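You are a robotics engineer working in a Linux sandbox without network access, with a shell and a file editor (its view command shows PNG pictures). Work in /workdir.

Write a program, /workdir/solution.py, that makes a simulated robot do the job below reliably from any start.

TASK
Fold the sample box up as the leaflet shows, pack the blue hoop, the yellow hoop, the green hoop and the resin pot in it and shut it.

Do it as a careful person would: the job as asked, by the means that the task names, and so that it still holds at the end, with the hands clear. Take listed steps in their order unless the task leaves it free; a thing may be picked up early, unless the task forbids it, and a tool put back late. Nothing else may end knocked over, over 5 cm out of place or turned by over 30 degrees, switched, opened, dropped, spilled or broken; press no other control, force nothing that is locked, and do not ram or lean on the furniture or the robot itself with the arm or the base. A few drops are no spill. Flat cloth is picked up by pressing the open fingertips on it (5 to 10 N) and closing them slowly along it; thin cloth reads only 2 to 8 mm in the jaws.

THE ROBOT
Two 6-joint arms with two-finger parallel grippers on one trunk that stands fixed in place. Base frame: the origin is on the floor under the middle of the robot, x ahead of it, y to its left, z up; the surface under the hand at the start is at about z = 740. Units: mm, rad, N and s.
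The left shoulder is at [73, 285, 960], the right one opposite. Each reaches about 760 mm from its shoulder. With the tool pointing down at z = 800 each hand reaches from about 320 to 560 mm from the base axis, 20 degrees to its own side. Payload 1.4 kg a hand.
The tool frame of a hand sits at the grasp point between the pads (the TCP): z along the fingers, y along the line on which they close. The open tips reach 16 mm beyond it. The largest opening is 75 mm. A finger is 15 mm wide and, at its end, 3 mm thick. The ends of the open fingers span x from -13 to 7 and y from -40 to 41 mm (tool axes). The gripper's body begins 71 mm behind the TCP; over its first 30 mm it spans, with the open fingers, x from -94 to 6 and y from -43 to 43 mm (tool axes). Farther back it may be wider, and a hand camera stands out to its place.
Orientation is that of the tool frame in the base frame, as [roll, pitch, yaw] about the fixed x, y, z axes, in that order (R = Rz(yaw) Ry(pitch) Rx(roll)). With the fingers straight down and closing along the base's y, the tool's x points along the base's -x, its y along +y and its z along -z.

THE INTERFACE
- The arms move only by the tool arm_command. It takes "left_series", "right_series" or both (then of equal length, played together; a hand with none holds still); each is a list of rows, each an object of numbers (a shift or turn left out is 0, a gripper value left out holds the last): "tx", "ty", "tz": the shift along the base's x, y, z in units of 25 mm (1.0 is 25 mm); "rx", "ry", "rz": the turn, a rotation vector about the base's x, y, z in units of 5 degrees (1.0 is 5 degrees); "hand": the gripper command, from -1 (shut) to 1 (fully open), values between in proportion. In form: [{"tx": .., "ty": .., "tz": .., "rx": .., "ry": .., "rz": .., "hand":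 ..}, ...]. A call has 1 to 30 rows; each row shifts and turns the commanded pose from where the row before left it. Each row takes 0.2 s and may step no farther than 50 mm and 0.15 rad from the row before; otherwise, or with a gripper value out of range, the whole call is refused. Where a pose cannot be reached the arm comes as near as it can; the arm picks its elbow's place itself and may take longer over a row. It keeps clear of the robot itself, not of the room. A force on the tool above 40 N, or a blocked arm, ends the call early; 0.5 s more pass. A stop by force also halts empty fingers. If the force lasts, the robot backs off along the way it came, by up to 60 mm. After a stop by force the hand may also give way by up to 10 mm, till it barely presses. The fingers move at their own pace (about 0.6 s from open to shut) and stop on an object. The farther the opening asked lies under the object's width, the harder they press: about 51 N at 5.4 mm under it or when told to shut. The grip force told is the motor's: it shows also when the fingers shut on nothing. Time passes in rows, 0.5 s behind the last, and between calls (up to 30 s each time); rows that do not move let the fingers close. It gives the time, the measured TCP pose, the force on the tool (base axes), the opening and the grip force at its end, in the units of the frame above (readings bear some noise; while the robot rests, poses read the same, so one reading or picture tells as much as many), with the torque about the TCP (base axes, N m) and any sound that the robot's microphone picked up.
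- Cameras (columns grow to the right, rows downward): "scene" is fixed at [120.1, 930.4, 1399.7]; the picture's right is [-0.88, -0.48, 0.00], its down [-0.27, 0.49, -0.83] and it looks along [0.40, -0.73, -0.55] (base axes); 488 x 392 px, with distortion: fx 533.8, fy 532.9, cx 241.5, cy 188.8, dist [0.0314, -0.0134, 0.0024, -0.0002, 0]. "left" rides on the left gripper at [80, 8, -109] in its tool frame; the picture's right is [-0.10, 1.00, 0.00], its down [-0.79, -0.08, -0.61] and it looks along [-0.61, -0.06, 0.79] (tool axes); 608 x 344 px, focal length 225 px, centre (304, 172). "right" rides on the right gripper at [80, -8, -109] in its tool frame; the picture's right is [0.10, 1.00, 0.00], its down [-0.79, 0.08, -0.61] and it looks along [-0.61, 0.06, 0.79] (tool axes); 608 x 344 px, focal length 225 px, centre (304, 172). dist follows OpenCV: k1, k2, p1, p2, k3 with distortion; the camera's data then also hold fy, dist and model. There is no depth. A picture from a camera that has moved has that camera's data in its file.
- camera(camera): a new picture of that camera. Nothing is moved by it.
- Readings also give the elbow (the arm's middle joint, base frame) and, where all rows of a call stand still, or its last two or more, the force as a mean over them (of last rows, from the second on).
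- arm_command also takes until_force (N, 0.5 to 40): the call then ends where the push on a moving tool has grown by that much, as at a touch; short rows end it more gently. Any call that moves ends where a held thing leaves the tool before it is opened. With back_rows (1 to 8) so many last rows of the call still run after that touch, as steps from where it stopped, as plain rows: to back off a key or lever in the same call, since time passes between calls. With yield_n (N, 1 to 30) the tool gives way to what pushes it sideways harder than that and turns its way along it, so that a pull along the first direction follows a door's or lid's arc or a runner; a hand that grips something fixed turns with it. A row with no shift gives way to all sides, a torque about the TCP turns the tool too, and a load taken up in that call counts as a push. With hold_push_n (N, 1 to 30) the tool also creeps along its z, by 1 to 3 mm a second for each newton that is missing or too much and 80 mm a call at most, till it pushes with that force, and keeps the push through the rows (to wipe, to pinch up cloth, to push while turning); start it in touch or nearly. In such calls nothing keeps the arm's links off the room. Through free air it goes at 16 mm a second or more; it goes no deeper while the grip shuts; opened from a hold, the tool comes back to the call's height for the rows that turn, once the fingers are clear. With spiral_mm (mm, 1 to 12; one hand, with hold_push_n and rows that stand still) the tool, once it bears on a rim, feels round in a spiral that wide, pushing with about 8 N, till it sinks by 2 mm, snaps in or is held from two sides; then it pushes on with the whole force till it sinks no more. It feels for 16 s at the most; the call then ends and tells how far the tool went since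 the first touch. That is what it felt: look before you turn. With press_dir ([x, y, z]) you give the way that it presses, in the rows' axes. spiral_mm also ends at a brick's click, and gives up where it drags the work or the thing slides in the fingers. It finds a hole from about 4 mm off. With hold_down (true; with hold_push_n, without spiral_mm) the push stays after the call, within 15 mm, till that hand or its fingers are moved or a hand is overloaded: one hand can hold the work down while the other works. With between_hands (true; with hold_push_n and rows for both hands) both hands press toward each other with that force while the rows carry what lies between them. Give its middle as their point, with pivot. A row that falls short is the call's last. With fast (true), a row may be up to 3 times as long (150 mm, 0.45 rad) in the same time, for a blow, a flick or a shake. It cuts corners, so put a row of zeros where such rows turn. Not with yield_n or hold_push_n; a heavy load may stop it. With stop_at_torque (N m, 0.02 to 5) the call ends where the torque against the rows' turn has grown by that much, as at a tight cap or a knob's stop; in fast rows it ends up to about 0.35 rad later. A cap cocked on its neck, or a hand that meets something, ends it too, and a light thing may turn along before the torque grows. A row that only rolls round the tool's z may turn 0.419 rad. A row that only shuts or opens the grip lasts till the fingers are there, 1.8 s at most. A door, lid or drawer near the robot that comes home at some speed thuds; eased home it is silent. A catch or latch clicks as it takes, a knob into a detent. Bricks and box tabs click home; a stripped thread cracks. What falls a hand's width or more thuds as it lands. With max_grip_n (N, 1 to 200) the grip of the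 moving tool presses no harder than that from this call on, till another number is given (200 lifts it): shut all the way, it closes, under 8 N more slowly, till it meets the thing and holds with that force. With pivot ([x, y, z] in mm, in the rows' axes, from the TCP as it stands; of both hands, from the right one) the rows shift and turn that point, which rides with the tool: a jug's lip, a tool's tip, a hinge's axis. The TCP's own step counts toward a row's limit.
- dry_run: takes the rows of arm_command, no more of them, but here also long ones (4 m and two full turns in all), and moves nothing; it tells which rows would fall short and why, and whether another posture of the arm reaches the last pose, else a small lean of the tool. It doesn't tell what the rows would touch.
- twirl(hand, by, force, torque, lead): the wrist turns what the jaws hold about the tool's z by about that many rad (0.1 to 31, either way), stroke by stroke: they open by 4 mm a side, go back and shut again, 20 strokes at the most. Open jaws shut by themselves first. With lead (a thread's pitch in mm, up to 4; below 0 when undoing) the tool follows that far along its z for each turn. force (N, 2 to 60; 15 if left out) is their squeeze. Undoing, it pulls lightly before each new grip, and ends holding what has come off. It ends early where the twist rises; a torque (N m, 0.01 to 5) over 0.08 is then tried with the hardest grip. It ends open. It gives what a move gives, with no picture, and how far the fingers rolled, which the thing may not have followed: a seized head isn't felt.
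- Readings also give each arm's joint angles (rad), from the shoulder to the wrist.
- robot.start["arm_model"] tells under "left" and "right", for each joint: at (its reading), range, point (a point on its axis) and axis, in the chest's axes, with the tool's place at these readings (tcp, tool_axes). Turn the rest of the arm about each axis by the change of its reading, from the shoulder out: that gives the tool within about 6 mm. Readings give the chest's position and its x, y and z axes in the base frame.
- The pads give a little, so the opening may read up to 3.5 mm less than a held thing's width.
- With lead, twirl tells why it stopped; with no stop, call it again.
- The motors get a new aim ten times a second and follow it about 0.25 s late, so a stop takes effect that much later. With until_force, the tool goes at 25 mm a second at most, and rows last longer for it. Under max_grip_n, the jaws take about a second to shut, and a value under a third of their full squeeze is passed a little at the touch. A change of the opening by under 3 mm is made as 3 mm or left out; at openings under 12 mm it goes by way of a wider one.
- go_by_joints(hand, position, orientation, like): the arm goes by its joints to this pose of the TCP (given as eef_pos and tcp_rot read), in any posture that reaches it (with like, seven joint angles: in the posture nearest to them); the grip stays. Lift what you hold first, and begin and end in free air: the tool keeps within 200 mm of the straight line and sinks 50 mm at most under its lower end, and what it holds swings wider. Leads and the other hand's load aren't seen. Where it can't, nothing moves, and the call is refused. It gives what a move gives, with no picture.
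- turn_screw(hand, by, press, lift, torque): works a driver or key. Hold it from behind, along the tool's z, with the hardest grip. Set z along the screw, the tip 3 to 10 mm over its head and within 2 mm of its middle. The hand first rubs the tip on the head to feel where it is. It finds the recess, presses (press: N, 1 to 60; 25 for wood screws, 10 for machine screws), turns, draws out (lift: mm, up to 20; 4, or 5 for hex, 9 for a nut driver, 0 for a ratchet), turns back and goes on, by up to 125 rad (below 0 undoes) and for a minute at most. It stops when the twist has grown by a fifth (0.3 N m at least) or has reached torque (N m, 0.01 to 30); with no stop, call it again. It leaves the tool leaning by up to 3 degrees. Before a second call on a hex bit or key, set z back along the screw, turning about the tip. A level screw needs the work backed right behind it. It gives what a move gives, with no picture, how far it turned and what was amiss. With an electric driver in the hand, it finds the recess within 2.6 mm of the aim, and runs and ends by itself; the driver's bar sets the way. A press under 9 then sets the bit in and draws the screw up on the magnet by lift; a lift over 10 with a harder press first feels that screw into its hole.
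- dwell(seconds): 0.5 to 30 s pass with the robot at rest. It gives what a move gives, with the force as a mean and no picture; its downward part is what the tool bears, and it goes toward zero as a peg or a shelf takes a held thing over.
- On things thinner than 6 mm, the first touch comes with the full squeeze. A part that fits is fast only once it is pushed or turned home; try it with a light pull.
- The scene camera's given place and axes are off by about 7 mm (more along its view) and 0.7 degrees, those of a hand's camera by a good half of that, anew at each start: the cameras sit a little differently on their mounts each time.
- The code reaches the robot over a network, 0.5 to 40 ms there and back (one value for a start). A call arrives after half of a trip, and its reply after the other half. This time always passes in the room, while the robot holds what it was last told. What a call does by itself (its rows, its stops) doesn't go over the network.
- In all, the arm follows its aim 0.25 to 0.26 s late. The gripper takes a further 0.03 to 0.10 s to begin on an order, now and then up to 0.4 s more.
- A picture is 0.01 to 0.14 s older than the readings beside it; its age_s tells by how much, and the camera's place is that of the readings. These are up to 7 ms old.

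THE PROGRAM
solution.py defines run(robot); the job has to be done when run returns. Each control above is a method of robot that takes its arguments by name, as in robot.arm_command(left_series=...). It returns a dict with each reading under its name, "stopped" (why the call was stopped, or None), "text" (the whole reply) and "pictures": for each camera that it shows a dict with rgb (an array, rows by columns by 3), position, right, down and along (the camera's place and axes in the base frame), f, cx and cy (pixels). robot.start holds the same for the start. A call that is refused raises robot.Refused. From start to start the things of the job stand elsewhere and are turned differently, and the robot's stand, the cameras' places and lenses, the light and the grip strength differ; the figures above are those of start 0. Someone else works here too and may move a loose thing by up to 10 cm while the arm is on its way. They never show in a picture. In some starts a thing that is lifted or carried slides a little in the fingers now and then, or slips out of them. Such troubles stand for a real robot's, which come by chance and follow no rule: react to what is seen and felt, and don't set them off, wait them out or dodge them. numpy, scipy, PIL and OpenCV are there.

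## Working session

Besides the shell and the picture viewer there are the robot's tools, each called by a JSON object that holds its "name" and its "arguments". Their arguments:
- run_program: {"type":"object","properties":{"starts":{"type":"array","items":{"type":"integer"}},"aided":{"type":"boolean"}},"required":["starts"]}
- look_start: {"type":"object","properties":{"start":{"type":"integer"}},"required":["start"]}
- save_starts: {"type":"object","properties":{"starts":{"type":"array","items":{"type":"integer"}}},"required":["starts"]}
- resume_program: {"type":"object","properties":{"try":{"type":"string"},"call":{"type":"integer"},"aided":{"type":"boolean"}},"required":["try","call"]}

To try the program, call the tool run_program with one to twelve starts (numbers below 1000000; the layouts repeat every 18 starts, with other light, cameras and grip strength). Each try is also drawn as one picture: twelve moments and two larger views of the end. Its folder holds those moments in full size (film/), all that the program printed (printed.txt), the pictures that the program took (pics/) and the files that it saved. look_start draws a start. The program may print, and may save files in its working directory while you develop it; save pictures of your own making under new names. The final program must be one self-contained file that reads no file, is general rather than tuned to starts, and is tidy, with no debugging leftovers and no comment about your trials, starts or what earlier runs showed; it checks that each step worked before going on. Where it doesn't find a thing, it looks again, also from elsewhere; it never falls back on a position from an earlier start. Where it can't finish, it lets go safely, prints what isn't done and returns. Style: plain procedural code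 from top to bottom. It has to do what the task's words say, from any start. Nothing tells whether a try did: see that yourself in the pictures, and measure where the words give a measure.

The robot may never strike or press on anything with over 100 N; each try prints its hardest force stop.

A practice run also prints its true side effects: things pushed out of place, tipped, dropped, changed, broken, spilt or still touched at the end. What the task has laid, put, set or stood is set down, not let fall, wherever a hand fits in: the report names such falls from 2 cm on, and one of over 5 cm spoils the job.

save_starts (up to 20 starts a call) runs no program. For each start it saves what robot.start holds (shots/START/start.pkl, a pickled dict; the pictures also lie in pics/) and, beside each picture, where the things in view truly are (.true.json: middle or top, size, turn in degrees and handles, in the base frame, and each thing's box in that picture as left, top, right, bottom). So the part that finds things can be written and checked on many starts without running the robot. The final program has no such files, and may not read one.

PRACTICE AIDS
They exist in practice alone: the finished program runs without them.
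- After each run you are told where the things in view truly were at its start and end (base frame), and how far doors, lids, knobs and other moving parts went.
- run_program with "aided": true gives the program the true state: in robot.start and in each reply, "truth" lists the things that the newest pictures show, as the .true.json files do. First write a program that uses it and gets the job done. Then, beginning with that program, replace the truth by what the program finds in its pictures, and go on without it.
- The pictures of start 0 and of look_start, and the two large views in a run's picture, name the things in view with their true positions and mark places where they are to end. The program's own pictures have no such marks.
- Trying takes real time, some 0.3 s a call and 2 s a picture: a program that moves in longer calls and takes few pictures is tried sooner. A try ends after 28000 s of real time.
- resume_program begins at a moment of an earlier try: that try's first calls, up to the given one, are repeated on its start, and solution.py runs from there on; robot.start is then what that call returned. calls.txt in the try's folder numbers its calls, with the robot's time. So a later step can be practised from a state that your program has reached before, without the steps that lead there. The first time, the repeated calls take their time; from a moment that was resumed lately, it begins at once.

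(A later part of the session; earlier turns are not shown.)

```bash
cd /workdir && cat src/p3.py src/p4.py src/p5.py src/p9.py
```

```text
# ---------------------------------------------------------------- folding a flat panel up

def rest_angle(angle):
    """The angle to which a crease springs back after a fold to this one."""
    return .583 * (angle - 14.6)


def panel_length(name):
    _, crease, out, corners = PANELS[name]
    return ((corners - crease) @ out).max() + (panel_length('inner wall') if name == 'wall top' else 0)


def compass_pose(name, stance, inset, opening, roll, press=0, height=0):
    """The waypoint with the inner fingertip inset from a panel's crease and the hand rolled inward about it."""
    (_, crease, out, _), (side, slant, offset) = PANELS[name], stance
    inner = crease - out * inset + np.cross(UP, out) * offset + UP * (CARD / 2 + height + 2 * sin(max(roll, 0)))
    axes = axes_of(side * ray(out, roll), ray(out, roll - 90)) @ spin(-V * slant)
    tip = inner + ray(out, roll) * opening / 2 - axes[:, 0] * 4 * np.sign(slant)
    return tip, axes, np.r_[-UP * press, np.cross(inner - tip, -UP * press) * np.interp(roll, (-2, 4), (.3, 1))]


def compass_arc(length, inset, start, goal, most=38):
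    """Rows of (panel's angle, hand's roll, opening) in which the outer finger takes a panel toward the goal."""
    rows, roll, half = [], np.interp(start, (40, 55), (-2.6, 3)), CARD / 2
    for angle in np.arange(start, max(start + 5, goal) + .1):
        x, z = inset + length * cos(angle), length * sin(angle) - half
        if not rows:
            depth = z * cos(roll) - x * sin(roll)
        sticking = (np.arctan2(z, x) - np.arcsin(min(1, depth / np.hypot(x, z)))) / DEG
        on_face = np.arctan2(.68 * length * sin(angle) - half * cos(angle) - half,
                             inset + .68 * length * cos(angle) + half * sin(angle)) / DEG
        if sticking > most and angle - most < 55:
            break
        if rows and angle < 100:
            roll = min(most, max(roll, sticking, min(roll + 2, angle - 60)))
        elif rows:
            roll = min(most, np.clip(on_face, roll - 1, roll + 1))
        edge = x * cos(roll) + z * sin(roll)
        if edge < 3:
            break
        rows.append((angle, roll, edge + half * sin(angle - roll) if angle < 90 + roll else
                     (inset * sin(angle) + half * (1 + cos(angle))) / sin(angle - roll)))
    return vec(*rows)


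def compass_plan(name, goal):
    """The inset and the arc of the next pass over a panel."""
    length, start = panel_length(name), max(0, state['angles'][name])
    inset = min(length + 6, 67 - length * cos(start)) if start > 10 else 7
    return inset, compass_arc(length, inset, start, min(goal, 82 if start < 30 else 132 if inset < length - 9 else 180))


def compass_pass(hand, name, stance, inset, arc):
    """Presses the inner fingertip on the card while the outer finger folds the panel, and lets it spring back."""
    def pose(opening, roll, press=0):
        return compass_pose(name, stance, inset, opening, roll, press, height)

    def bite(angle, roll):
        return np.interp(angle - roll, (50, 65), (1, 0))

    (start, roll, opening), height, slack = arc[0], 0, 0
    rest = max(start, rest_angle(arc[-1, 0]))
    expect({name: rest})
    wide = min(75, opening + 9)
    tip, axes, _ = pose(wide, roll)
    travel(hand, tip - axes[:, 2] * 55, axes, wide)
    height = touch(hand, tip, axes)
    if height > 6:
        return let_go(hand)
    go(hand, [pose(wide, roll, 13)])
    if start < 45:
        go(hand, [pose(opening + 2, roll, 13)], opening=25, max_grip_n=10)
        slack = grip(hand, 25, 10) - opening
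    pace = np.maximum(abs(np.diff(arc[:, 1])) / np.where(arc[1:, 1] < 3, 1.2, 3.5), abs(np.diff(arc[:, 2])) / 3.1)
    pace = np.r_[0, np.cumsum(pace)]
    rows = vec(*[np.interp(np.linspace(0, pace[-1], int(pace[-1]) + 2), pace, column) for column in arc.T]).T
    for part in np.array_split(rows, min(len(rows), max(3, len(rows) // 6))):
        way = [(*pose(opening + slack * bite(angle, roll), roll, 19), opening + (slack - 3) * bite(angle, roll))
               for angle, roll, opening in part]
        go(hand, way, step=9, max_grip_n=10 if part[0, 0] - part[0, 1] < 55 else 22)
        if bite(*part[-1, :2]) == 1:
            slack = opening_of(hand) - part[-1, 2]
    back = [(opening + slack * bite(angle, roll), roll) for angle, roll, opening in rows[::-1] if angle > rest + 3]
    go(hand, [(*pose(opening, roll, 12), opening) for opening, roll in back], step=9, max_grip_n=200)
    wide = min(75, back[-1][0] + 8)
    tip, axes, push = pose(wide, back[-1][1], 6)
    go(hand, [(tip, axes, push, wide), (tip - axes[:, 2] * 5, axes), (tip - axes[:, 2] * 50, axes)], step=12)


def fold(name, goal, enough):
    """Folds a panel in passes as far as the goal, until it stays at an angle that is enough."""
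    def trial(*stance):
        return [compass_pose(name, stance, *pose) for pose in
                ((7, 65, -2.5), (20, 55, 38), (45, 25, 38), (7, 65, 0, 0, 72), (70, 75, 5, 0, 145))]

    offsets = (0,) if name == 'wall top' or 'wing' in name else (-30, 0, 30)
    if state['angles'][name] >= enough:
        return
    _, hand, stance, _ = choose(HANDS, [(1, -1), range(-15, 36, 5), offsets], trial,
                                lambda side, slant, offset: abs(slant - 14) * .4 + abs(offset) * .2, opening=70)
    park(OTHER[hand])
    for _ in range(9):
        hover(hand, *compass_pose(name, stance, 70, 75, 5)[:2], 75, 150)
        observe(hand)
        if state['angles'][name] >= enough:
            return
        compass_pass(hand, name, stance, *compass_plan(name, goal))
    raise RuntimeError(f'the {name} does not stay up')


def raise_sides():
    for side in HANDS:
        fold(side + ' side', 132, 58)


def raise_wings_and_flap():
    for side in HANDS:
        fold(side + ' lid wing', 176, 89)
    fold('lid flap', 110, 47)


# ---------------------------------------------------------------- sliding the box

def rim_points():
    poses = panel_poses(state['angles'])
    return np.vstack([poses[name][0] + points @ poses[name][1].T for name, (points, _) in RIMS.items()])


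def route(*places):
    """Places (x, y, yaw) in small steps from where the box is through the given ones."""
    stops = [box_pose()]
    for place in places:
        stops += list(np.linspace(stops[-1], place, 2 + int((abs(place - stops[-1]) / (25, 25, 10)).max()))[1:])
    return stops


def board_gap(place, points):
    """How far these points of the box are from the board with the box at this place."""
    x, y, yaw = state['board']
    local = (vec(place[0] - x, place[1] - y, 0) + points @ spin(UP * place[2]).T) @ spin(UP * yaw)
    return np.linalg.norm(np.maximum(abs(local) - BOARD, 0)[:, :2], axis=1).min()


def clear_route(nearest, *places):
    """The route through places (x, yaw), at the least y from the nearest on that keeps the box off the board."""
    points = rim_points()
    room = min(18, board_gap(box_pose(), points) - 1)
    for y in range(nearest, 300, 5):
        stops = route(*[vec(x, y, yaw) for x, yaw in places])
        if min(board_gap(stop, points) for stop in stops) >= room:
            return stops
    raise RuntimeError('there is no room to slide the box')


def carry(stops):
    """Pinches a side wall and slides the box along a route."""
    def pinch_way(side, u, flip, slant):
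        tip, axes = vec(u, side * (86.5 + splay), 29), spin(V * slant) @ axes_of(V * flip)
        way = [(shift + turn @ tip, turn @ axes) for shift, turn in moves]
        return [(tip + UP * 50, axes), *way, (way[-1][0] + UP * 50, way[-1][1])]

    splay = 20 * max(0, cos(min(state['angles'][side + ' side'] for side in HANDS)))
    moves = [(to_box(vec(x, y, TABLE), DOWN)[0], spin(UP * (yaw - stops[0][2]))) for x, y, yaw in stops]
    _, hand, _, way = choose(HANDS, [(1, -1), (-25, 0, 25), (1, -1), range(-30, 31, 10)], pinch_way,
                             lambda side, u, flip, slant: abs(slant) * .3 + abs(u) * .1, opening=36)
    park(OTHER[hand])
    hover(hand, *way[0], 40 + splay)
    go(hand, way[1:2], step=15)
    grip(hand, 0, 15)
    go(hand, way[2:-1], step=20, turn=7, settle=True)
    grip(hand, 36 + splay)
    go(hand, way[-1:])
    set_box(*stops[-1])
    view_from_above(hand, U * 30, 330)
    observe(hand)


def slide_box(nearest, *places):
    """Brings the box to the last of the places (x, yaw), by way of the others while it has yet to turn."""
    for _ in range(4):
        stops = clear_route(nearest, *(places if abs(box_pose()[2] - places[-1][1]) > 25 else places[-1:]))
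        if (abs(stops[-1] - stops[0]) < (12, 20, 5)).all():
            return
        carry(stops)
    raise RuntimeError('the box could not be brought within reach')


def bring_front_within_reach():
    state['first x'] = box_pose()[0]
    slide_box(70, (max(415, state['first x'] - 55), -20))


def bring_lid_within_reach():
    near = max(280, state['first x'] - 70)
    slide_box(-20, (near, 10), (near, 70), (max(365, state['first x'] - 80), 90))


# ---------------------------------------------------------------- holding

def pressing_pose(hand, spots, costs, avoid):
    """The cost and the pose with which the shut fingers best press down on one of the spots."""
    costs = costs + .5 * (90 - lean(ATTITUDES[:, 2] @ STIFF_LINE))
    some = np.argsort(costs)[:5000:2]
    tips, axes = np.repeat(spots, len(some), 0), np.tile(ATTITUDES[some], (len(spots), 1, 1))
    cost, index = cheapest(hand, tips[:, None] + vec(ZERO, UP * 30), axes[:, None], np.tile(costs[some], len(spots)),
                           avoid, margin=.2, room=30)
    return cost, (tips[index] + UP * overhang(axes[index], -UP), axes[index])


def holding_pose(hand, spots, avoid, swept=()):
    """The same for holding the box down, clear of its walls and of the points through which they swing."""
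    walls = [(*to_base(point, DOWN)[0], -15) for point in (*rim_points()[::2], *swept) if point[2] > 30]
    return pressing_pose(hand, spots, 0, obstacles(avoid, *walls))


def press(hand, tip, axes, force, height=75):
    """Sets the shut fingers on a spot and leaves them pressing there."""
    hover(hand, tip, axes, 0, height)
    touch(hand, tip, axes)
    go(hand, [(*aim_of(hand), -UP * force)])


def hold_box(plan, spots, swept=()):
    """Picks the hand for a piece of work, brings it over its first pose and holds the box with the other.

    For a hand, the plan gives the cost, poses that it passes, and details, which are returned with the hand.
    """
    choices = []
    for hand in HANDS:
        cost, poses, details = plan(hand)
        poses = [(poses[0][0] * (1, 1, 0) + UP * 75, poses[0][1]), *poses]
        if cost < 500:
            more, hold = holding_pose(OTHER[hand], spots, room_taken(hand, poses, 56), swept)
            choices.append((cost + more, hand, poses[0], details, hold))
    cost, hand, first, details, hold = min(choices, key=lambda choice: choice[0], default=[np.inf] * 5)
    if cost > 500:
        raise RuntimeError('the box is out of reach')
    park(OTHER[hand])
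    hover(hand, *first, 50)
    press(OTHER[hand], *hold, 18)
    return hand, details


def release_and_look(hand, target):
    let_go(OTHER[hand])
    view_from_above(hand, target, 290)
    observe(hand)


# ---------------------------------------------------------------- the sides

def overbend_way(side, start, goal, flip, slant):
    """The way in which the shut fingers push a side wall over and down, inward."""
    way, out = [], V * side
    for angle in (start - 15, *np.linspace(start, goal, 14)):
        roll, inward = np.interp(angle, (70, 135), (-32, 0)), ray(out, angle + 90)
        axes = axes_of(flip * ray(out, roll), ray(out, roll - 90)) @ spin(-V * slant)
        tip = out * 86.5 + UP * CARD / 2 + 38 * ray(out, angle) - inward * (CARD / 2 + overhang(axes, inward))
        way.append((tip, axes, inward * np.interp(angle, (start, 135, 150), (0, 3, 18))))
    return [(way[0][0] - way[0][1][:, 2] * 45, way[0][1])] + way


def plan_overbend(hand, *aim):
    cost, _, _, way = choose([hand], [(1, -1), range(-15, 36, 5)], lambda *stance: overbend_way(*aim, *stance),
                             lambda flip, slant: abs(slant - 10) * .4)
    return cost, way[::3], way


def set_sides_upright():
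    """Bends each side so far over that it springs back to upright."""
    for side, sign in SIDE.items():
        name, ears, goals = side + ' side', [f'{side} {end} ear' for end in ('front', 'back')], [161, 163, 165]
        while state['angles'][name] < 78:
            if not goals:
                raise RuntimeError(f'the {name} does not stay upright')
            fold(name, 132, 55)
            aim = sign, state['angles'][name], goals.pop(0)
            hand, way = hold_box(lambda hand: plan_overbend(hand, *aim),
                                 [vec(u, -sign * v, CARD) for u in (-35, 0, 35) for v in (0, 25, 50)])
            expect({name: 85, **dict.fromkeys(ears, -36)})
            go(hand, way[:2], step=15, settle=True, opening=0)
            for part in (way[2:11], way[11:]):
                go(hand, part, step=5)
            if where(hand)[0][2] < way[-1][0][2] - 9:
                let_go(hand)
            else:
                go(hand, [point[:2] for point in way[-2::-1]], step=9)
            release_and_look(hand, V * sign * 40)


# ---------------------------------------------------------------- the ears

def ear_frame(side, end, angle):
    """With a side at this angle: its ear's foot, and the ways up its crease, on along the side and inward."""
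    return vec(end * 65.7, side * 86.5, CARD / 2), ray(V * side, angle), U * end, ray(V * side, angle + 90)


def twist_way(side, end, start, flip, slant, stop):
    """The way in which an ear, pinched by its faces, is turned inward with its side held upright."""
    way = []
    for angle in np.linspace(start, stop, 9):
        foot, up, flat, inward = ear_frame(side, end, np.interp(angle, (-5, 20), (90, 84)))
        out = flat * cos(angle) + inward * sin(angle)
        axes = spin(np.cross(out, up) * slant) @ axes_of(flip * np.cross(up, out), -up)
        way.append((foot + 22 * up + out * (38 + .3 * slant + 5 * axes[:, 0] @ out), axes))
    return way


def sweep_point(side, end, flip, slant, angle, opening, clear=0):
    """The waypoint with one open finger on the back of an ear and the other inside the side wall."""
    wall = 91 if clear < 0 else np.interp(angle, (20, 60, 120, 165), (84, 78, 80, 91))
    foot, up, flat, inward = ear_frame(side, end, wall)
    axes = spin(np.cross(U, up) * slant) @ axes_of(flip * inward, -up)
    blade = vec(*[(x, y * flip, -back) for back in (0, 15 / cos(slant)) for x in (-4.5 - .95 * back, 4)
                  for y in (-1, 1 + .2 * back)]) @ axes.T
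    blade -= np.outer(blade @ up, up)
    out, normal = flat * cos(angle) + inward * sin(angle), inward * cos(angle) - flat * sin(angle)
    weights = np.exp(blade @ (normal - .5 * out * (angle < 45)) / 2)
    contact = weights @ blade / weights.sum()
    tip = foot + 30 * up + 38 * out - contact - normal * (CARD / 2 + clear + ((blade - contact) @ normal).max())
    push = normal * angle / 50 if angle <= 120 else -flat * 3 * sin(angle)
    return tip - inward * (opening / 2 + 1), axes, push * (clear == 0), opening


def plan_ear(hand, start, side, end):
    def trial(*stance):
        way = [sweep_point(side, end, *stance, angle, 56) for angle in (0, 90, 160)]
        return way + [(way[0][0] + UP * 45, way[0][1])]

    twisting, _, _, twist = choose([hand], [(start, start + 13), (1, -1), range(-20, 31, 5), (45, 60, 75, 90)],
                                   lambda *options: twist_way(side, end, *options),
                                   lambda first, flip, slant, stop: abs(slant) * .3 + (first - stop + 130) * .4,
                                   opening=56)
    sweeping, _, stance, sweep = choose([hand], [(1, -1), range(-10, 36, 5)], trial,
                                        lambda flip, slant: abs(slant - (24 if end < 0 else 10)) * .5, opening=56)
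    if start > 8:
        return sweeping, sweep, (None, stance)
    return twisting + sweeping, twist[::2] + sweep + [(twist[-4][0] + UP * 55, twist[-4][1])], (twist, stance)


def twist_ear(hand, way):
    tip, axes = way[0]
    go(hand, [(tip - axes[:, 2] * 42, axes), (tip, axes)], step=15, settle=True, opening=56)
    grip(hand, 0, 25)
    go(hand, way[1:] + way[-2:-5:-1], step=6)
    grip(hand, 40)
    go(hand, [(way[-4][0] + UP * 55, way[-4][1])])


def sweep_ear(hand, side, *stance):
    stance = side, *stance
    tip, axes = sweep_point(*stance, 0, 56, 3)[:2]
    hover(hand, tip - axes[:, 2] * 40, axes, 56)
    go(hand, [(tip - axes[:, 2] * 35, axes), (tip, axes)], step=15, settle=True)
    go(hand, [sweep_point(*stance, angle, 56) for angle in range(15, 106, 15)], step=6)
    go(hand, [sweep_point(*stance, *step) for step in ((120, 45), (135, 36), (150, 27), (165, 17), (172, 12))], step=4)
    way = [sweep_point(*stance, *step, -.1) for step in ((150, 25), (135, 33), (120, 39), (100, 44), (70, 44))]
    go(hand, way, step=6)
    middle = way[0][0] * (.5, 0, 1)
    go(hand, [(way[-1][0] + UP * 30, axes), (middle + V * side * 76 + UP * 30, axes), (middle + V * side * 76, axes)], step=15)
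    go(hand, [(middle + V * side * v, axes) for v in (58, 72)], step=3)
    go(hand, [(middle + V * side * 72 + UP * 45, axes)], step=15)


def fold_ears():
    for (side, sign), (end, way) in itertools.product(SIDE.items(), (('back', 1), ('front', -1))):
        name, tries = f'{side} {end} ear', 0
        while state['angles'][name] < 72:
            tries += 1
            if tries > 4:
                raise RuntimeError(f'the {name} does not stay folded')
            spots = [vec(-way * u, -sign * v, CARD) for u in (0, 35, 93) for v in (-15, 20, 50)]
            hand, (twist, stance) = hold_box(lambda hand: plan_ear(hand, state['angles'][name], sign, way), spots)
            expect({name: 86})
            if twist:
                twist_ear(hand, twist)
            sweep_ear(hand, sign, way, *stance)
            release_and_look(hand, vec(way * 50, sign * 30, 0))


# ---------------------------------------------------------------- the front wall

def across(end, tilt):
    """Tool axes that close along u, with the fingers slanted toward one end of the front wall and tilted toward u.

    At this slant the gripper's body lies on the wall's crest when the fingertips are near the floor.
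    """
    return spin(-V * tilt) @ spin(U * 22 * end) @ axes_of(U * end)


def inner_wall_point(front, total, reach):
    """A point of the inner wall, which stands at the total angle while the front wall is at its own."""
    return (vec(-69.1, 0, CARD / 2) + 47.9 * ray(-U, front) + 6.8 * ray(-U, min(total - 8, front + 75))
            + reach * ray(-U, total))


def roll_way(start, end):
    """The way in which one finger lifts the inner wall and the front wall, and both close over them."""
    def edge(front, total, clear=0):
        point = inner_wall_point(front, total, 50.5) + V * 50 * end
        return point + depth * axes[:, 2] - U * (overhang(axes, U) + .2 * depth + 1 + clear)

    axes = across(end, 24)
    depth = min(19, (56.5 * sin(start) - overhang(axes, -UP) - 2) / -axes[2, 2])
    way = [(edge(0, start, 10) - axes[:, 2] * 15, axes, ZERO, 0), (edge(0, start, 10), axes, ZERO, 0)]
    way += [(edge(np.interp(total, (start, 68, 80), (0, 10, 19)), total), axes, U * 2, 0)
            for total in np.linspace(start, 80, 8)]
    for front, total, tilt, opening in (
            (34, 95, 24, 20), (49, 110, 24, 40), (64, 125, 22, 55), (78, 140, 20, 55), (87, 153, 20, 55),
            (89, 168, 20, 55), (90, 185, 15, 48), (90, 198, 10, 41), (90, 214, 3, 36), (90, 230, -4, 31),
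            (90, 245, -10, 26)):
        axes, normal = across(end, tilt), ray(-U, total + 90)
        finger = inner_wall_point(front, total, 33) + V * 57 * end
        finger -= normal * (CARD / 2 + overhang(axes, normal) - abs(axes[:, 1] @ normal))
        way.append((finger - end * axes[:, 1] * (opening / 2 + 1), axes, normal * 1.5 * (total < 200), opening))
    for tilt, depth, opening in ((-7, 25, 19), (-3, 26, 14), (1, 27, 10)):
        tip = vec(-70.5, 57 * end, 49) + spin(-V * tilt) @ vec(opening / 2, 0, -depth)
        way.append((tip, across(end, tilt), ZERO, opening))
    return way


def plan_roll(hand):
    start = min(45, sum(state['angles'][name] for name in FRONT))
    cost, _, _, way = choose([hand], [(1, -1)], lambda end: roll_way(start, end), lambda end: 0, opening=50)
    return cost, way[::2], way


def bear_down(hand, force):
    """Lowers the hand in small steps until it bears on the box with this force or the tabs click."""
    for _ in range(16):
        missing = force - state['reply'][hand + '_wrist_force'][2]
        if missing < 1 or state['locked']:
            return
        tip, axes = aim_of(hand)
        go(hand, [(tip - UP * np.clip(missing / 5, 1, 4), axes)])


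def seat_tabs(hand):
    """With the rolled wall between the fingers, holds its tabs over their slots and presses the crest down."""
    tip, axes = aim_of(hand)
    for opening, force in ((10, 20), (9, 24), (10, 28), (8, 28)):
        grip(hand, opening)
        bear_down(hand, force)
        grip(hand, 13)
        bear_down(hand, force + 6)
        go(hand, [(tip, axes)], step=5)
        if state['locked']:
            return


def roll_front_wall():
    """Raises the front wall, rolls it over the ears and locks its tabs in the floor."""
    swept = [inner_wall_point(90, total, 52) + V * v for total in range(120, 211, 15) for v in range(-84, 85, 12)]
    for _ in range(3):
        fold('wall top', 75, 22)
        slide_box(70, (max(440, state['first x'] - 55), -20))
        hand, way = hold_box(plan_roll, [vec(u, v, CARD) for u in (20, 40) for v in (-45, 0, 45)], swept)
        expect(dict(zip(FRONT, (44, 40, 55))))
        go(hand, way[:1], settle=True, opening=0)
        go(hand, way[1:2], settle=True)
        for part in (way[2:10], way[10:15], way[15:21], way[21:]):
            go(hand, part, step=5, max_grip_n=15)
        seat_tabs(hand)
        grip(hand, 30 if state['locked'] else 70)
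        rise(hand, 110)
        release_and_look(hand, -U * 30)
        if state['angles']['front wall'] > 80:
            return note_lock()
    raise RuntimeError('the front wall does not lock')


# ---------------------------------------------------------------- the job

def begin(robot):
    state.update(robot=robot, reply=robot.start, locked={}, white={}, angles=dict(FLAT), doubtful=[],
                 errors={hand: np.zeros(15) for hand in HANDS})
    set_box(400, 100, 0)
    for hand in HANDS:
        restart(hand)
```

```bash
cd /workdir && sed -n 425,600p prim2.py; cat lg.sh; cat vis.py; ls runs | tail -12; ls
```

```text
            out.append((P+A(0,v,0),R))
        return out
    k,sw,X=choose(h,[(s,lam,v) for s in (1,-1) for lam in range(-30,31,10) for v in (-30,0,30)],over,lambda s,lam,v:abs(lam)*.3+abs(v)*.1,[spheres(g,*hw[3])])
    P,R=way[0]; goto(h,P-R[:,2]*50,R,30,90); look(h,False)
    goto(g,*hw[0],36,90); go(g,hw[:1],free=True); print(setopen(g,0,max_grip_n=12)[g+'_opening'])
    go(h,[(P-R[:,2]*45,R),(P,R)],free=True); print(setopen(h,0,max_grip_n=10)[h+'_opening'])
    go(h,way[1:],step=15); lidstate('top'); go(h,way[4:1:-1],step=15); P,R=aim(h); go(h,[(P,R,ZERO,30),(P,R),(P-R[:,2]*50,R)],max_grip_n=200); lidstate('rest')
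    P,R=sw[0]; go(h,[(aim(h)[0]*[1,1,0]+UP*165,aim(h)[1])]); travel(h,W(*P+A(25,0,90)),S['B'][1]@R,0); go(h,[(P+A(25,0,0),R)],free=True); save('under')
    go(h,sw[:7],step=12); lidstate(110); save('over'); tuck(h,g,hw,sw)
def tuck(h,g,hw,sw):
    P,R=hw[0]; setopen(g,30,max_grip_n=200); go(g,[(P+UP*30,R),(*hw[1],ZERO,0)],step=15); lidstate('free'); R=hw[1][1]
    go(h,sw[7:10],step=8); lidstate(152)
    go(g,hw[2:3],step=6); lidstate('pushed'); pic(g)
    duo({h:sw[10:13],g:[(hw[2][0]+(hw[3][0]-hw[2][0])*k/3,R) for k in (1,2,3)]},step=6); lidstate(167); pic(g)
    go(g,[(hw[3][0]+A(-25,0,8),R),(hw[3][0]+A(-45,0,40),R)]); lidstate('out')
    go(h,sw[13:],step=4); lidstate(180)
    for f in (8,18): r=go(h,[(*sw[-1],-UP*f)]); lidstate(f,sounds(r))
    letgo(h,120); call('dwell',seconds=2); pic(g); lidstate('end')
def lidpoint(lam,s,d=0):
    return A(69,0,1.4)+48.4*uz(np.interp(lam,(0,65,104),(0,50,90)))+s*uz(lam)+d*uz(lam+90)
def shut(h,g):
    horn=lambda s,lam,v:[(A(u,v,z),across(s,lam,45)) for u,z in ((-56,49),(-88,85),(-50,82),(-53,56))]
    k,hw,Y=choose(g,[(s,lam,v) for s in (1,-1) for lam in range(-30,31,10) for v in (-25,0,25)],horn,lambda s,lam,v:abs(lam)*.3+abs(v)*.2,o=0)
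    raise_=lambda s,lam,t:[(lidpoint(a,128,18),across(s,lam,np.interp(a,(0,55),(-5,t)))) for a in range(0,56,11)]
    k,way,X=choose(h,[(s,lam,t) for s in (1,-1) for lam in range(-20,21,10) for t in (30,40,50)],raise_,lambda s,lam,t:abs(lam)*.3+(50-t)*.5,[Y],30)
    def over(s,lam,v):
        out=[]
        for a in (15,30,47,65,80,95,110,125,140,152,157,162,167,172,176,180):
            R=across(s,lam,np.interp(a,(20,110,180),(-32,-24,-18))); z=R[:,2]; m=uz(a+90)
            P=lidpoint(a,128,-1.4)+20*z+A(support(R,A(-1,0,0))+5,0,0) if a<75 else lidpoint(a,104,-1.4)-m*support(R,m)
            out.append((P+A(0,v,0),R))
        return out
    k,sw,X=choose(h,[(s,lam,v) for s in (1,-1) for lam in range(-30,31,10) for v in (-30,0,30)],over,lambda s,lam,v:abs(lam)*.3+abs(v)*.1,[Y])
    P,R=way[0]; goto(h,P-R[:,2]*50,R,30,90); look(h,False)
    goto(g,*hw[0],0,90); print(touch(g,*hw[0])); go(g,[(at(g)[0],hw[0][1],-UP*14)])
    go(h,[(P-R[:,2]*45,R),(P,R)],free=True); print(setopen(h,0,max_grip_n=10)[h+'_opening'])
    go(h,way[1:],step=15); lidstate('top'); go(h,way[4:1:-1],step=15); P,R=aim(h); go(h,[(P,R,ZERO,30),(P,R),(P-R[:,2]*50,R)],max_grip_n=200); lidstate('rest')
    P,R=sw[0]; travel(h,W(*P+A(25,0,110)),S['B'][1]@R,0); go(h,[(P+A(25,0,0),R)],free=True); save('under')
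    go(h,sw[:7],step=12); lidstate(110);go(h,sw[7:9],step=12); lidstate(140); save('over'); tuck(h,g,hw,sw)
def tuck(h,g,hw,sw):
    R=hw[0][1]; go(g,[(at(g)[0]+UP*5,R),(hw[0][0]+A(-20,0,22),R),hw[1]],step=10); lidstate('free')
    go(h,sw[9:10],step=8); lidstate(152)
    go(g,hw[2:3],step=6); lidstate('pushed'); pic(g)
    duo({h:sw[10:13],g:[(hw[2][0]+(hw[3][0]-hw[2][0])*k/3,R) for k in (1,2,3)]},step=6); lidstate(167); pic(g)
    go(g,[(hw[3][0]+A(-25,0,8),R),(hw[3][0]+A(-45,0,40),R)]); lidstate('out')
    go(h,sw[13:],step=4); lidstate(180)
    for f in (8,18): r=go(h,[(*sw[-1],-UP*f)]); lidstate(f,sounds(r))
    letgo(h,120); call('dwell',seconds=2); pic(g); lidstate('end')
def shut(h,g,phi=60):
    def horn(s,lam,v):
        R=across(s,lam,45); out=[(A(-56,v,49),R)]
        for a,f,y,back in ((152,phi,27,12),(152,phi,27,0),(152,80,26,0),(152,106,26,0),(157,105,25,0),(162,105,24,0),(167,104,22,0)):
            m=uz(a+f+90); out.append((lidpoint(a,128+back)+y/np.sin(f*D)*uz(a+f)-m*(1.4+support(R,m))+A(0,v,0),R))
        return out
    k,hw,Y=choose(g,[(s,lam,v) for s in (1,-1) for lam in range(-30,31,10) for v in (-25,0,25)],horn,lambda s,lam,v:abs(lam)*.3+abs(v)*.2,o=0)
    raise_=lambda s,lam,top:[(lidpoint(a,128)+18*uz(a+phi),across(s,lam,a+phi-90)) for a in np.linspace(0,top,6)]
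    k,way,X=choose(h,[(s,lam,top) for s in (1,-1) for lam in range(-20,21,10) for top in (70,80,90)],raise_,lambda s,lam,top:abs(lam)*.3+(90-top),[Y],30)
    def over(s,lam,v):
        out=[]
        for a in (12,30,47,65,80,95,110,125,140,152,157,162,167,172,176,180):
            R=across(s,lam,np.interp(a,(20,110,180),(-32,-26,-20))); z=R[:,2]; m=uz(a+90)
            P=lidpoint(a,128,-1.4)+20*z+A(support(R,A(-1,0,0))+5,0,0) if a<75 else lidpoint(a,np.interp(a,(95,140),(104,75)),-1.4)-m*support(R,m)
            out.append((P+A(0,v,0),R))
        return out
    k,sw,X=choose(h,[(s,lam,v) for s in (1,-1) for lam in range(-30,31,10) for v in (-30,0,30)],over,lambda s,lam,v:abs(lam)*.3+abs(v)*.1,[Y])
    if phi<0: return hw,sw
    P,R=way[0]; goto(h,P-R[:,2]*50,R,30,90); look(h,False)
    goto(g,*hw[0],0,90); print(touch(g,*hw[0])); go(g,[(at(g)[0],hw[0][1],-UP*14)])
    go(h,[(P-R[:,2]*45,R),(P,R)],free=True); print(setopen(h,0,max_grip_n=10)[h+'_opening'])
    go(h,way[1:],step=15); lidstate('top'); go(h,way[4:1:-1],step=15); print(aim(h)[0]); P,R=aim(h); go(h,[(P,R,ZERO,30),(P,R),(P-R[:,2]*50,R)],max_grip_n=200); lidstate('rest')
    P,R=sw[0]; travel(h,W(*P+A(25,0,110)),S['B'][1]@R,0); go(h,[(P+A(25,0,0),R)],free=True); save('under')
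    go(h,sw[:7],step=12); lidstate(110);go(h,sw[7:9],step=12); lidstate(140); S['ways']=hw,sw; save('over'); tuck(h,g,hw,sw)
def tuck(h,g,hw,sw):
    R=hw[0][1]; go(g,[(at(g)[0]+UP*5,R),(hw[0][0]+A(-35,0,25),R),(hw[1][0]+A(-15,0,0),R)],step=10); lidstate('free')
    go(h,sw[9:10],step=8); lidstate(152)
    go(g,hw[1:4],step=5); lidstate('80'); go(g,hw[4:5],step=5); lidstate('pushed'); pic(g)
    duo({h:sw[10:13],g:hw[5:]},step=6); lidstate(167); pic(g)
    go(g,[(hw[-1][0]+A(-25,0,8),R),(hw[-1][0]+A(-45,0,40),R)],step=8); lidstate('out')
    go(h,sw[13:],step=4); lidstate(180)
    for f in (10,): r=go(h,[(*sw[-1],-UP*f)]); lidstate(f,sounds(r))
    letgo(h,120); lidstate('off'); call('dwell',seconds=10); pic(g); lidstate('end')

def compass(h,name,how,X,a0,goal,top=38):
    O,e,L,ray=panel(name); I=O-X*e+UP*1.4; way=arc(L,X,a0,goal,top); t0=way[0,1]; wide=min(75,way[0,2]+9)
    def at_(o,t,N=0):
        J=I+UP*2*np.sin(max(t,0)*D); P,R=span(J,J+o*ray(t),*how); return P,R,np.r_[-UP*N,np.cross(J-P,-UP*N)*np.interp(t,(-2,4),(.3,1))]
    goto(h,*at_(wide,t0)[:2],wide); look(h,False)
    P,R,_=at_(wide,t0); go(h,[(P-R[:,2]*45,R)],free=True); I[2]+=touch(h,P,R); go(h,[at_(wide,t0,16)]); log=[]; off=0
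    if a0<45:
        go(h,[at_(way[0,2]+2,t0,16)],hand=25/37.5-1,max_grip_n=10); off=setopen(h,25,max_grip_n=10)[h+'_opening']-way[0,2]; log=[round(off,1)]
    s=np.r_[0,np.cumsum(np.maximum(abs(np.diff(way[:,1]))/np.where(way[1:,1]<3,1.2,3.5),abs(np.diff(way[:,2]))/3.1))]
    pts=np.array([np.interp(np.linspace(0,s[-1],int(s[-1])+2),s,w) for w in way.T]).T
    for part in np.array_split(pts,max(3,len(pts)//6)):
        bite=lambda a,t:np.interp(a-t,(50,65),(1,0))
        r=go(h,[(*at_(o+off*bite(a,t),t,22),o+(off-3)*bite(a,t)) for a,t,o in part],step=9,max_grip_n=10 if part[0,0]-part[0,1]<55 else 22); a,t,o=part[-1]
        if bite(a,t)==1: off=r[h+'_opening']-o
        log+=[f"[{a:.0f} t{t:.0f}/{deg(abs(at(h)[1][2,1])):.0f} o{o:.0f}/{r[h+'_opening']:.0f} g{r[h+'_grip_force']:.0f} F{r[h+'_wrist_force'][2]:.0f} {angle(name) if name in S['truth'] else -1:.0f}]"]
    print(name,'X',X,*log,r['stopped'] or ''); rest=.583*(way[-1,0]-14.6)
    back=[p for p in pts[::-1] if p[0]>rest+3]; a,t,o=back[-1]; o+=off*bite(a,t)
    go(h,[(*at_(o+off*bite(a,t),t,14),o+off*bite(a,t)) for a,t,o in back],step=9,max_grip_n=200)
    o=min(75,o+8); P,R,F=at_(o,t,6); go(h,[(P,R,F,o),(P-R[:,2]*5,R),(P-R[:,2]*50,R)],step=12)
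    return rest
def fold(h,name,goal,a=0):
    L=panel(name)[2]; how,X=liftplan(h,name,[body(OTHER[h])],38,20)
    for k in range(6):
        X=7 if a<10 else min(L+8,68-L*np.cos(a*D)); want=compass(h,name,how,round(X),a,goal if a>30 else min(goal,82)); look(h,False); a=angle(name) if name in S['truth'] else want; print('rest',round(want),a,S['truth']['sample box']['centre'])
        if a>.583*(goal-14.6)-4: break
def tuck(h,g,hw,sw,phi=54):
    R=hw[0][1]; v=hw[0][0][1]
    def flap(a,f,y,back=0):
        m=uz(a+f+90); return lidpoint(a,128+back)+y/np.sin(f*D)*uz(a+f)-m*(1.4+support(R,m))+A(0,v,0),R,uz(25)*(f-phi)*.065
    push=[flap(152,f,26) for f in (phi,70,85,100,116)]; down=[flap(157,115,24),flap(162,114,22),flap(167,112,20)]
    go(g,[(at(g)[0]+UP*5,R),(hw[0][0]+A(-35,0,25),R),flap(152,phi,27,25)],step=10); lidstate('free')
    go(h,sw[9:10],step=8); go(g,push[:1],step=8); lidstate(152)
    duo({h:[(*sw[9],-w[2]) for w in push[1:]],g:push[1:]},step=12); lidstate('pushed'); pic(g)
    duo({h:[(*a,-w[2]) for a,w in zip(sw[10:13],down)],g:down},step=12); lidstate(167); pic(g)
    P=down[-1][0]; duo({h:[sw[12]]*3,g:[(P+A(-9,0,1),R),(P+A(-18,0,3),R),(P+A(-45,0,35),R)]},step=12); lidstate('out')
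    go(h,sw[13:],step=4); lidstate(180)
    for f in (10,): r=go(h,[(*sw[-1],-UP*f)]); lidstate(f,sounds(r))
    letgo(h,120); lidstate('off'); call('dwell',seconds=10); pic(g); lidstate('end')
def tuck(h,g,hw,sw,phi=54):
    R=hw[0][1]; v=hw[0][0][1]; Q=sw[9][1]
    def flap(a,f,back=0):
        m=uz(a+f+90); return lidpoint(a,128)+27*uz(a+f)-m*(1.4+back+support(R,m))+A(0,v,0),R,uz(a-180)*(f-phi)*.04
    go(g,[(at(g)[0]+UP*5,R),(hw[0][0]+A(-35,0,25),R),(flap(150,phi,10)[0]+A(-25,0,0),R)],step=10); lidstate('free')
    go(h,sw[9:10],step=8); go(g,[flap(150,phi,10),flap(152,phi+5),flap(156,phi+8)],step=6); lidstate(156)
    stop=A(70.4+support(Q,A(-1,0,0)),sw[9][0][1],39)
    go(h,[(sw[9][0]+UP*8,Q),(A(92,stop[1],75),Q),(stop+A(12,0,0),Q)]); go(h,[(stop-A(2,0,0),Q)],step=4); lidstate('stop')
    push=[flap(156,f) for f in (70,80,90,100,112)]; down=[flap(160,110),flap(163,108),flap(166,106)]
    pic(g)
    for w in push: duo({h:[(stop-A(2,0,0),Q,-w[2])],g:[w]},step=12); lidstate(w[0],at(g)[0],at(h)[0]); pic(g)
    return
    duo({h:[(stop-A(2,0,0),Q,-w[2]) for w in down],g:down},step=12); lidstate(166); pic(g)
    P=down[-1][0]; duo({h:[(stop-A(2,0,0),Q)]*3,g:[(P+A(-9,0,1),R),(P+A(-18,0,3),R),(P+A(-45,0,35),R)]},step=12); lidstate('out')
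    go(h,[(stop+A(12,0,0),Q),(A(92,stop[1],85),Q),(sw[9][0]+UP*8,Q)]); lidstate('alone')
    go(h,sw[11:],step=5); lidstate(180)
    for f in (10,): r=go(h,[(*sw[-1],-UP*f)]); lidstate(f,sounds(r))
    letgo(h,120); lidstate('off'); call('dwell',seconds=10); pic(g); lidstate('end')
def tuck(h,g,hw,sw,phi=54):
    R=hw[0][1]; v=hw[0][0][1]; Q=sw[9][1]; o=32; y=R[:,1]*np.sign(R[2,1])
    def flap(a,f,back=0):
        m=uz(a+f+90); return lidpoint(a,128)+26*uz(a+f)-m*(1.4+back)+y*(o/2+.5)+A(0,v,0),R,uz(a-180)*(f-phi)*.04
    go(g,[(at(g)[0]+UP*5,R),(hw[0][0]+A(-40,0,25),R),(flap(150,phi,10)[0]+A(-25,0,0),R,ZERO,o)],step=10,max_grip_n=200); lidstate('free')
    go(h,sw[9:10],step=8); go(g,[flap(150,phi,10),flap(152,phi+5),flap(156,phi+8)],step=6); lidstate(156)
    stop=A(70.4+support(Q,A(-1,0,0)),sw[9][0][1],42)
    go(h,[(sw[9][0]+UP*8,Q),(A(92,stop[1],75),Q),(stop+A(12,0,0),Q)]); go(h,[(stop-A(2,0,0),Q)],step=4); lidstate('stop'); pic(g)
    push=[flap(156,f) for f in (70,80,90,100,112)]; down=[flap(160,110),flap(163,108),flap(166,106)]
    duo({h:[(stop-A(2,0,0),Q,-w[2]) for w in push],g:push},step=12); lidstate('pushed'); pic(g)
    duo({h:[(stop-A(2,0,0),Q,-w[2]) for w in down],g:down},step=12); lidstate(166); pic(g)
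    P=down[-1][0]; duo({h:[(stop-A(2,0,0),Q)]*3,g:[(P+A(-9,0,2),R),(P+A(-18,0,6),R),(P+A(-45,0,35),R)]},step=12); lidstate('out')
    go(h,[(stop+A(12,0,0),Q),(A(92,stop[1],85),Q),(sw[9][0]+UP*8,Q)]); lidstate('alone')
    go(h,sw[11:],step=5); lidstate(180)
    for f in (10,): r=go(h,[(*sw[-1],-UP*f)]); lidstate(f,sounds(r))
    letgo(h,120); lidstate('off'); call('dwell',seconds=10); pic(g); lidstate('end')
#!/bin/bash
# lg.sh RUN from to
awk -v a=$2 -v b=$3 '{n=$1+0; if(n>0)c=n; if(c>=a&&c<=b)print}' $(ls -d /workdir/runs/$1* | head -1)/log.txt | sed -E 's/<[a-z_]+:[0-9]+//; s/ (l|r)be=(8[0-9]|9[0-3])//g; s/ +/ /g; s/\[ /[/g; s/\. / /g; s/\.\]/]/g' | cut -c1-${4:-200}
"""vis.py RUN look... -> v/a.png overlay of the fitted outline"""
import sys,glob,pickle,types,cv2,numpy as np
import box as b
np.set_printoptions(precision=1,suppress=True,linewidth=200)
def load(f):
    d=pickle.load(open(f,'rb')); b.state.clear(); b.state.update(pickle.loads(d['state']))
    b.state['robot']=types.SimpleNamespace(camera=lambda camera:{'pictures':{camera:d['pic']}}); return d
def overlay(d,z=1.5):
    fits=[]; f0=b.fit_box
    def spy(*a): r=f0(*a); fits.append(r); return r
    b.fit_box=spy; b.state['doubtful']=list(d['names']); ok=b.look(d['hand']); b.fit_box=f0
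    v=b.prepare(d['hand'],d['pic']); pose,ang,sup=fits[-1]
    im=cv2.resize((255*(d['pic']['rgb'][...,::-1]/255)**.75).astype('u1'),None,fx=z,fy=z,interpolation=cv2.INTER_CUBIC)
    P=b.outline(v,pose,ang)[0]
    for p in b.project(v,pose,P): cv2.circle(im,tuple(int(x) for x in np.clip((p+.5)*z-.5,-999,9999).round()),1,(0,0,255),-1)
    print(ok,np.array(sup),b.box_pose()-d['pose'],*[f"{n}={a:.0f}/{d['angles'].get(n,0):.0f}" for n,a in b.state['angles'].items() if abs(a)>1])
    return im[:int(290*z)][::-1,::-1]
if __name__=='__main__':
    run=sorted(glob.glob(f'runs/{sys.argv[1]}*'))[0]; ims=[overlay(load(f'{run}/look{int(n):03d}.pkl'),1.5 if len(sys.argv)<5 else 1) for n in sys.argv[2:]]
    c=1 if len(ims)<3 else 2
    while len(ims)%c: ims.append(ims[0]*0)
    cv2.imwrite('v/a.png',np.vstack([np.hstack(ims[r:r+c]) for r in range(0,len(ims),c)]))
075_start3
076_start0
077_start0
078_start0
079_start0
080_start0
081_start0
082_start0
083_start0
084_start0
085_start0
086_start0
__pycache__
box.py
box_used.py
build.sh
cal0.pkl
cal14.pkl
dev.py
edge_chain.pkl
feas.py
fits.pkl
half.txt
hooks.py
kin.py
lg.sh
lib.py
log.txt
o1.py
o2.py
o3.py
o4.py
o5.py
offline.py
old
pics
prim.py
prim2.py
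runs
sheet.py
shots
show.py
snap.py
sol_keep.py
solution.py
src
start0
t1.py
t10.py
t11.py
t2.py
t3.py
t4.py
t5.py
t6.py
t7.py
t8.py
t9.py
v
vis.py
```

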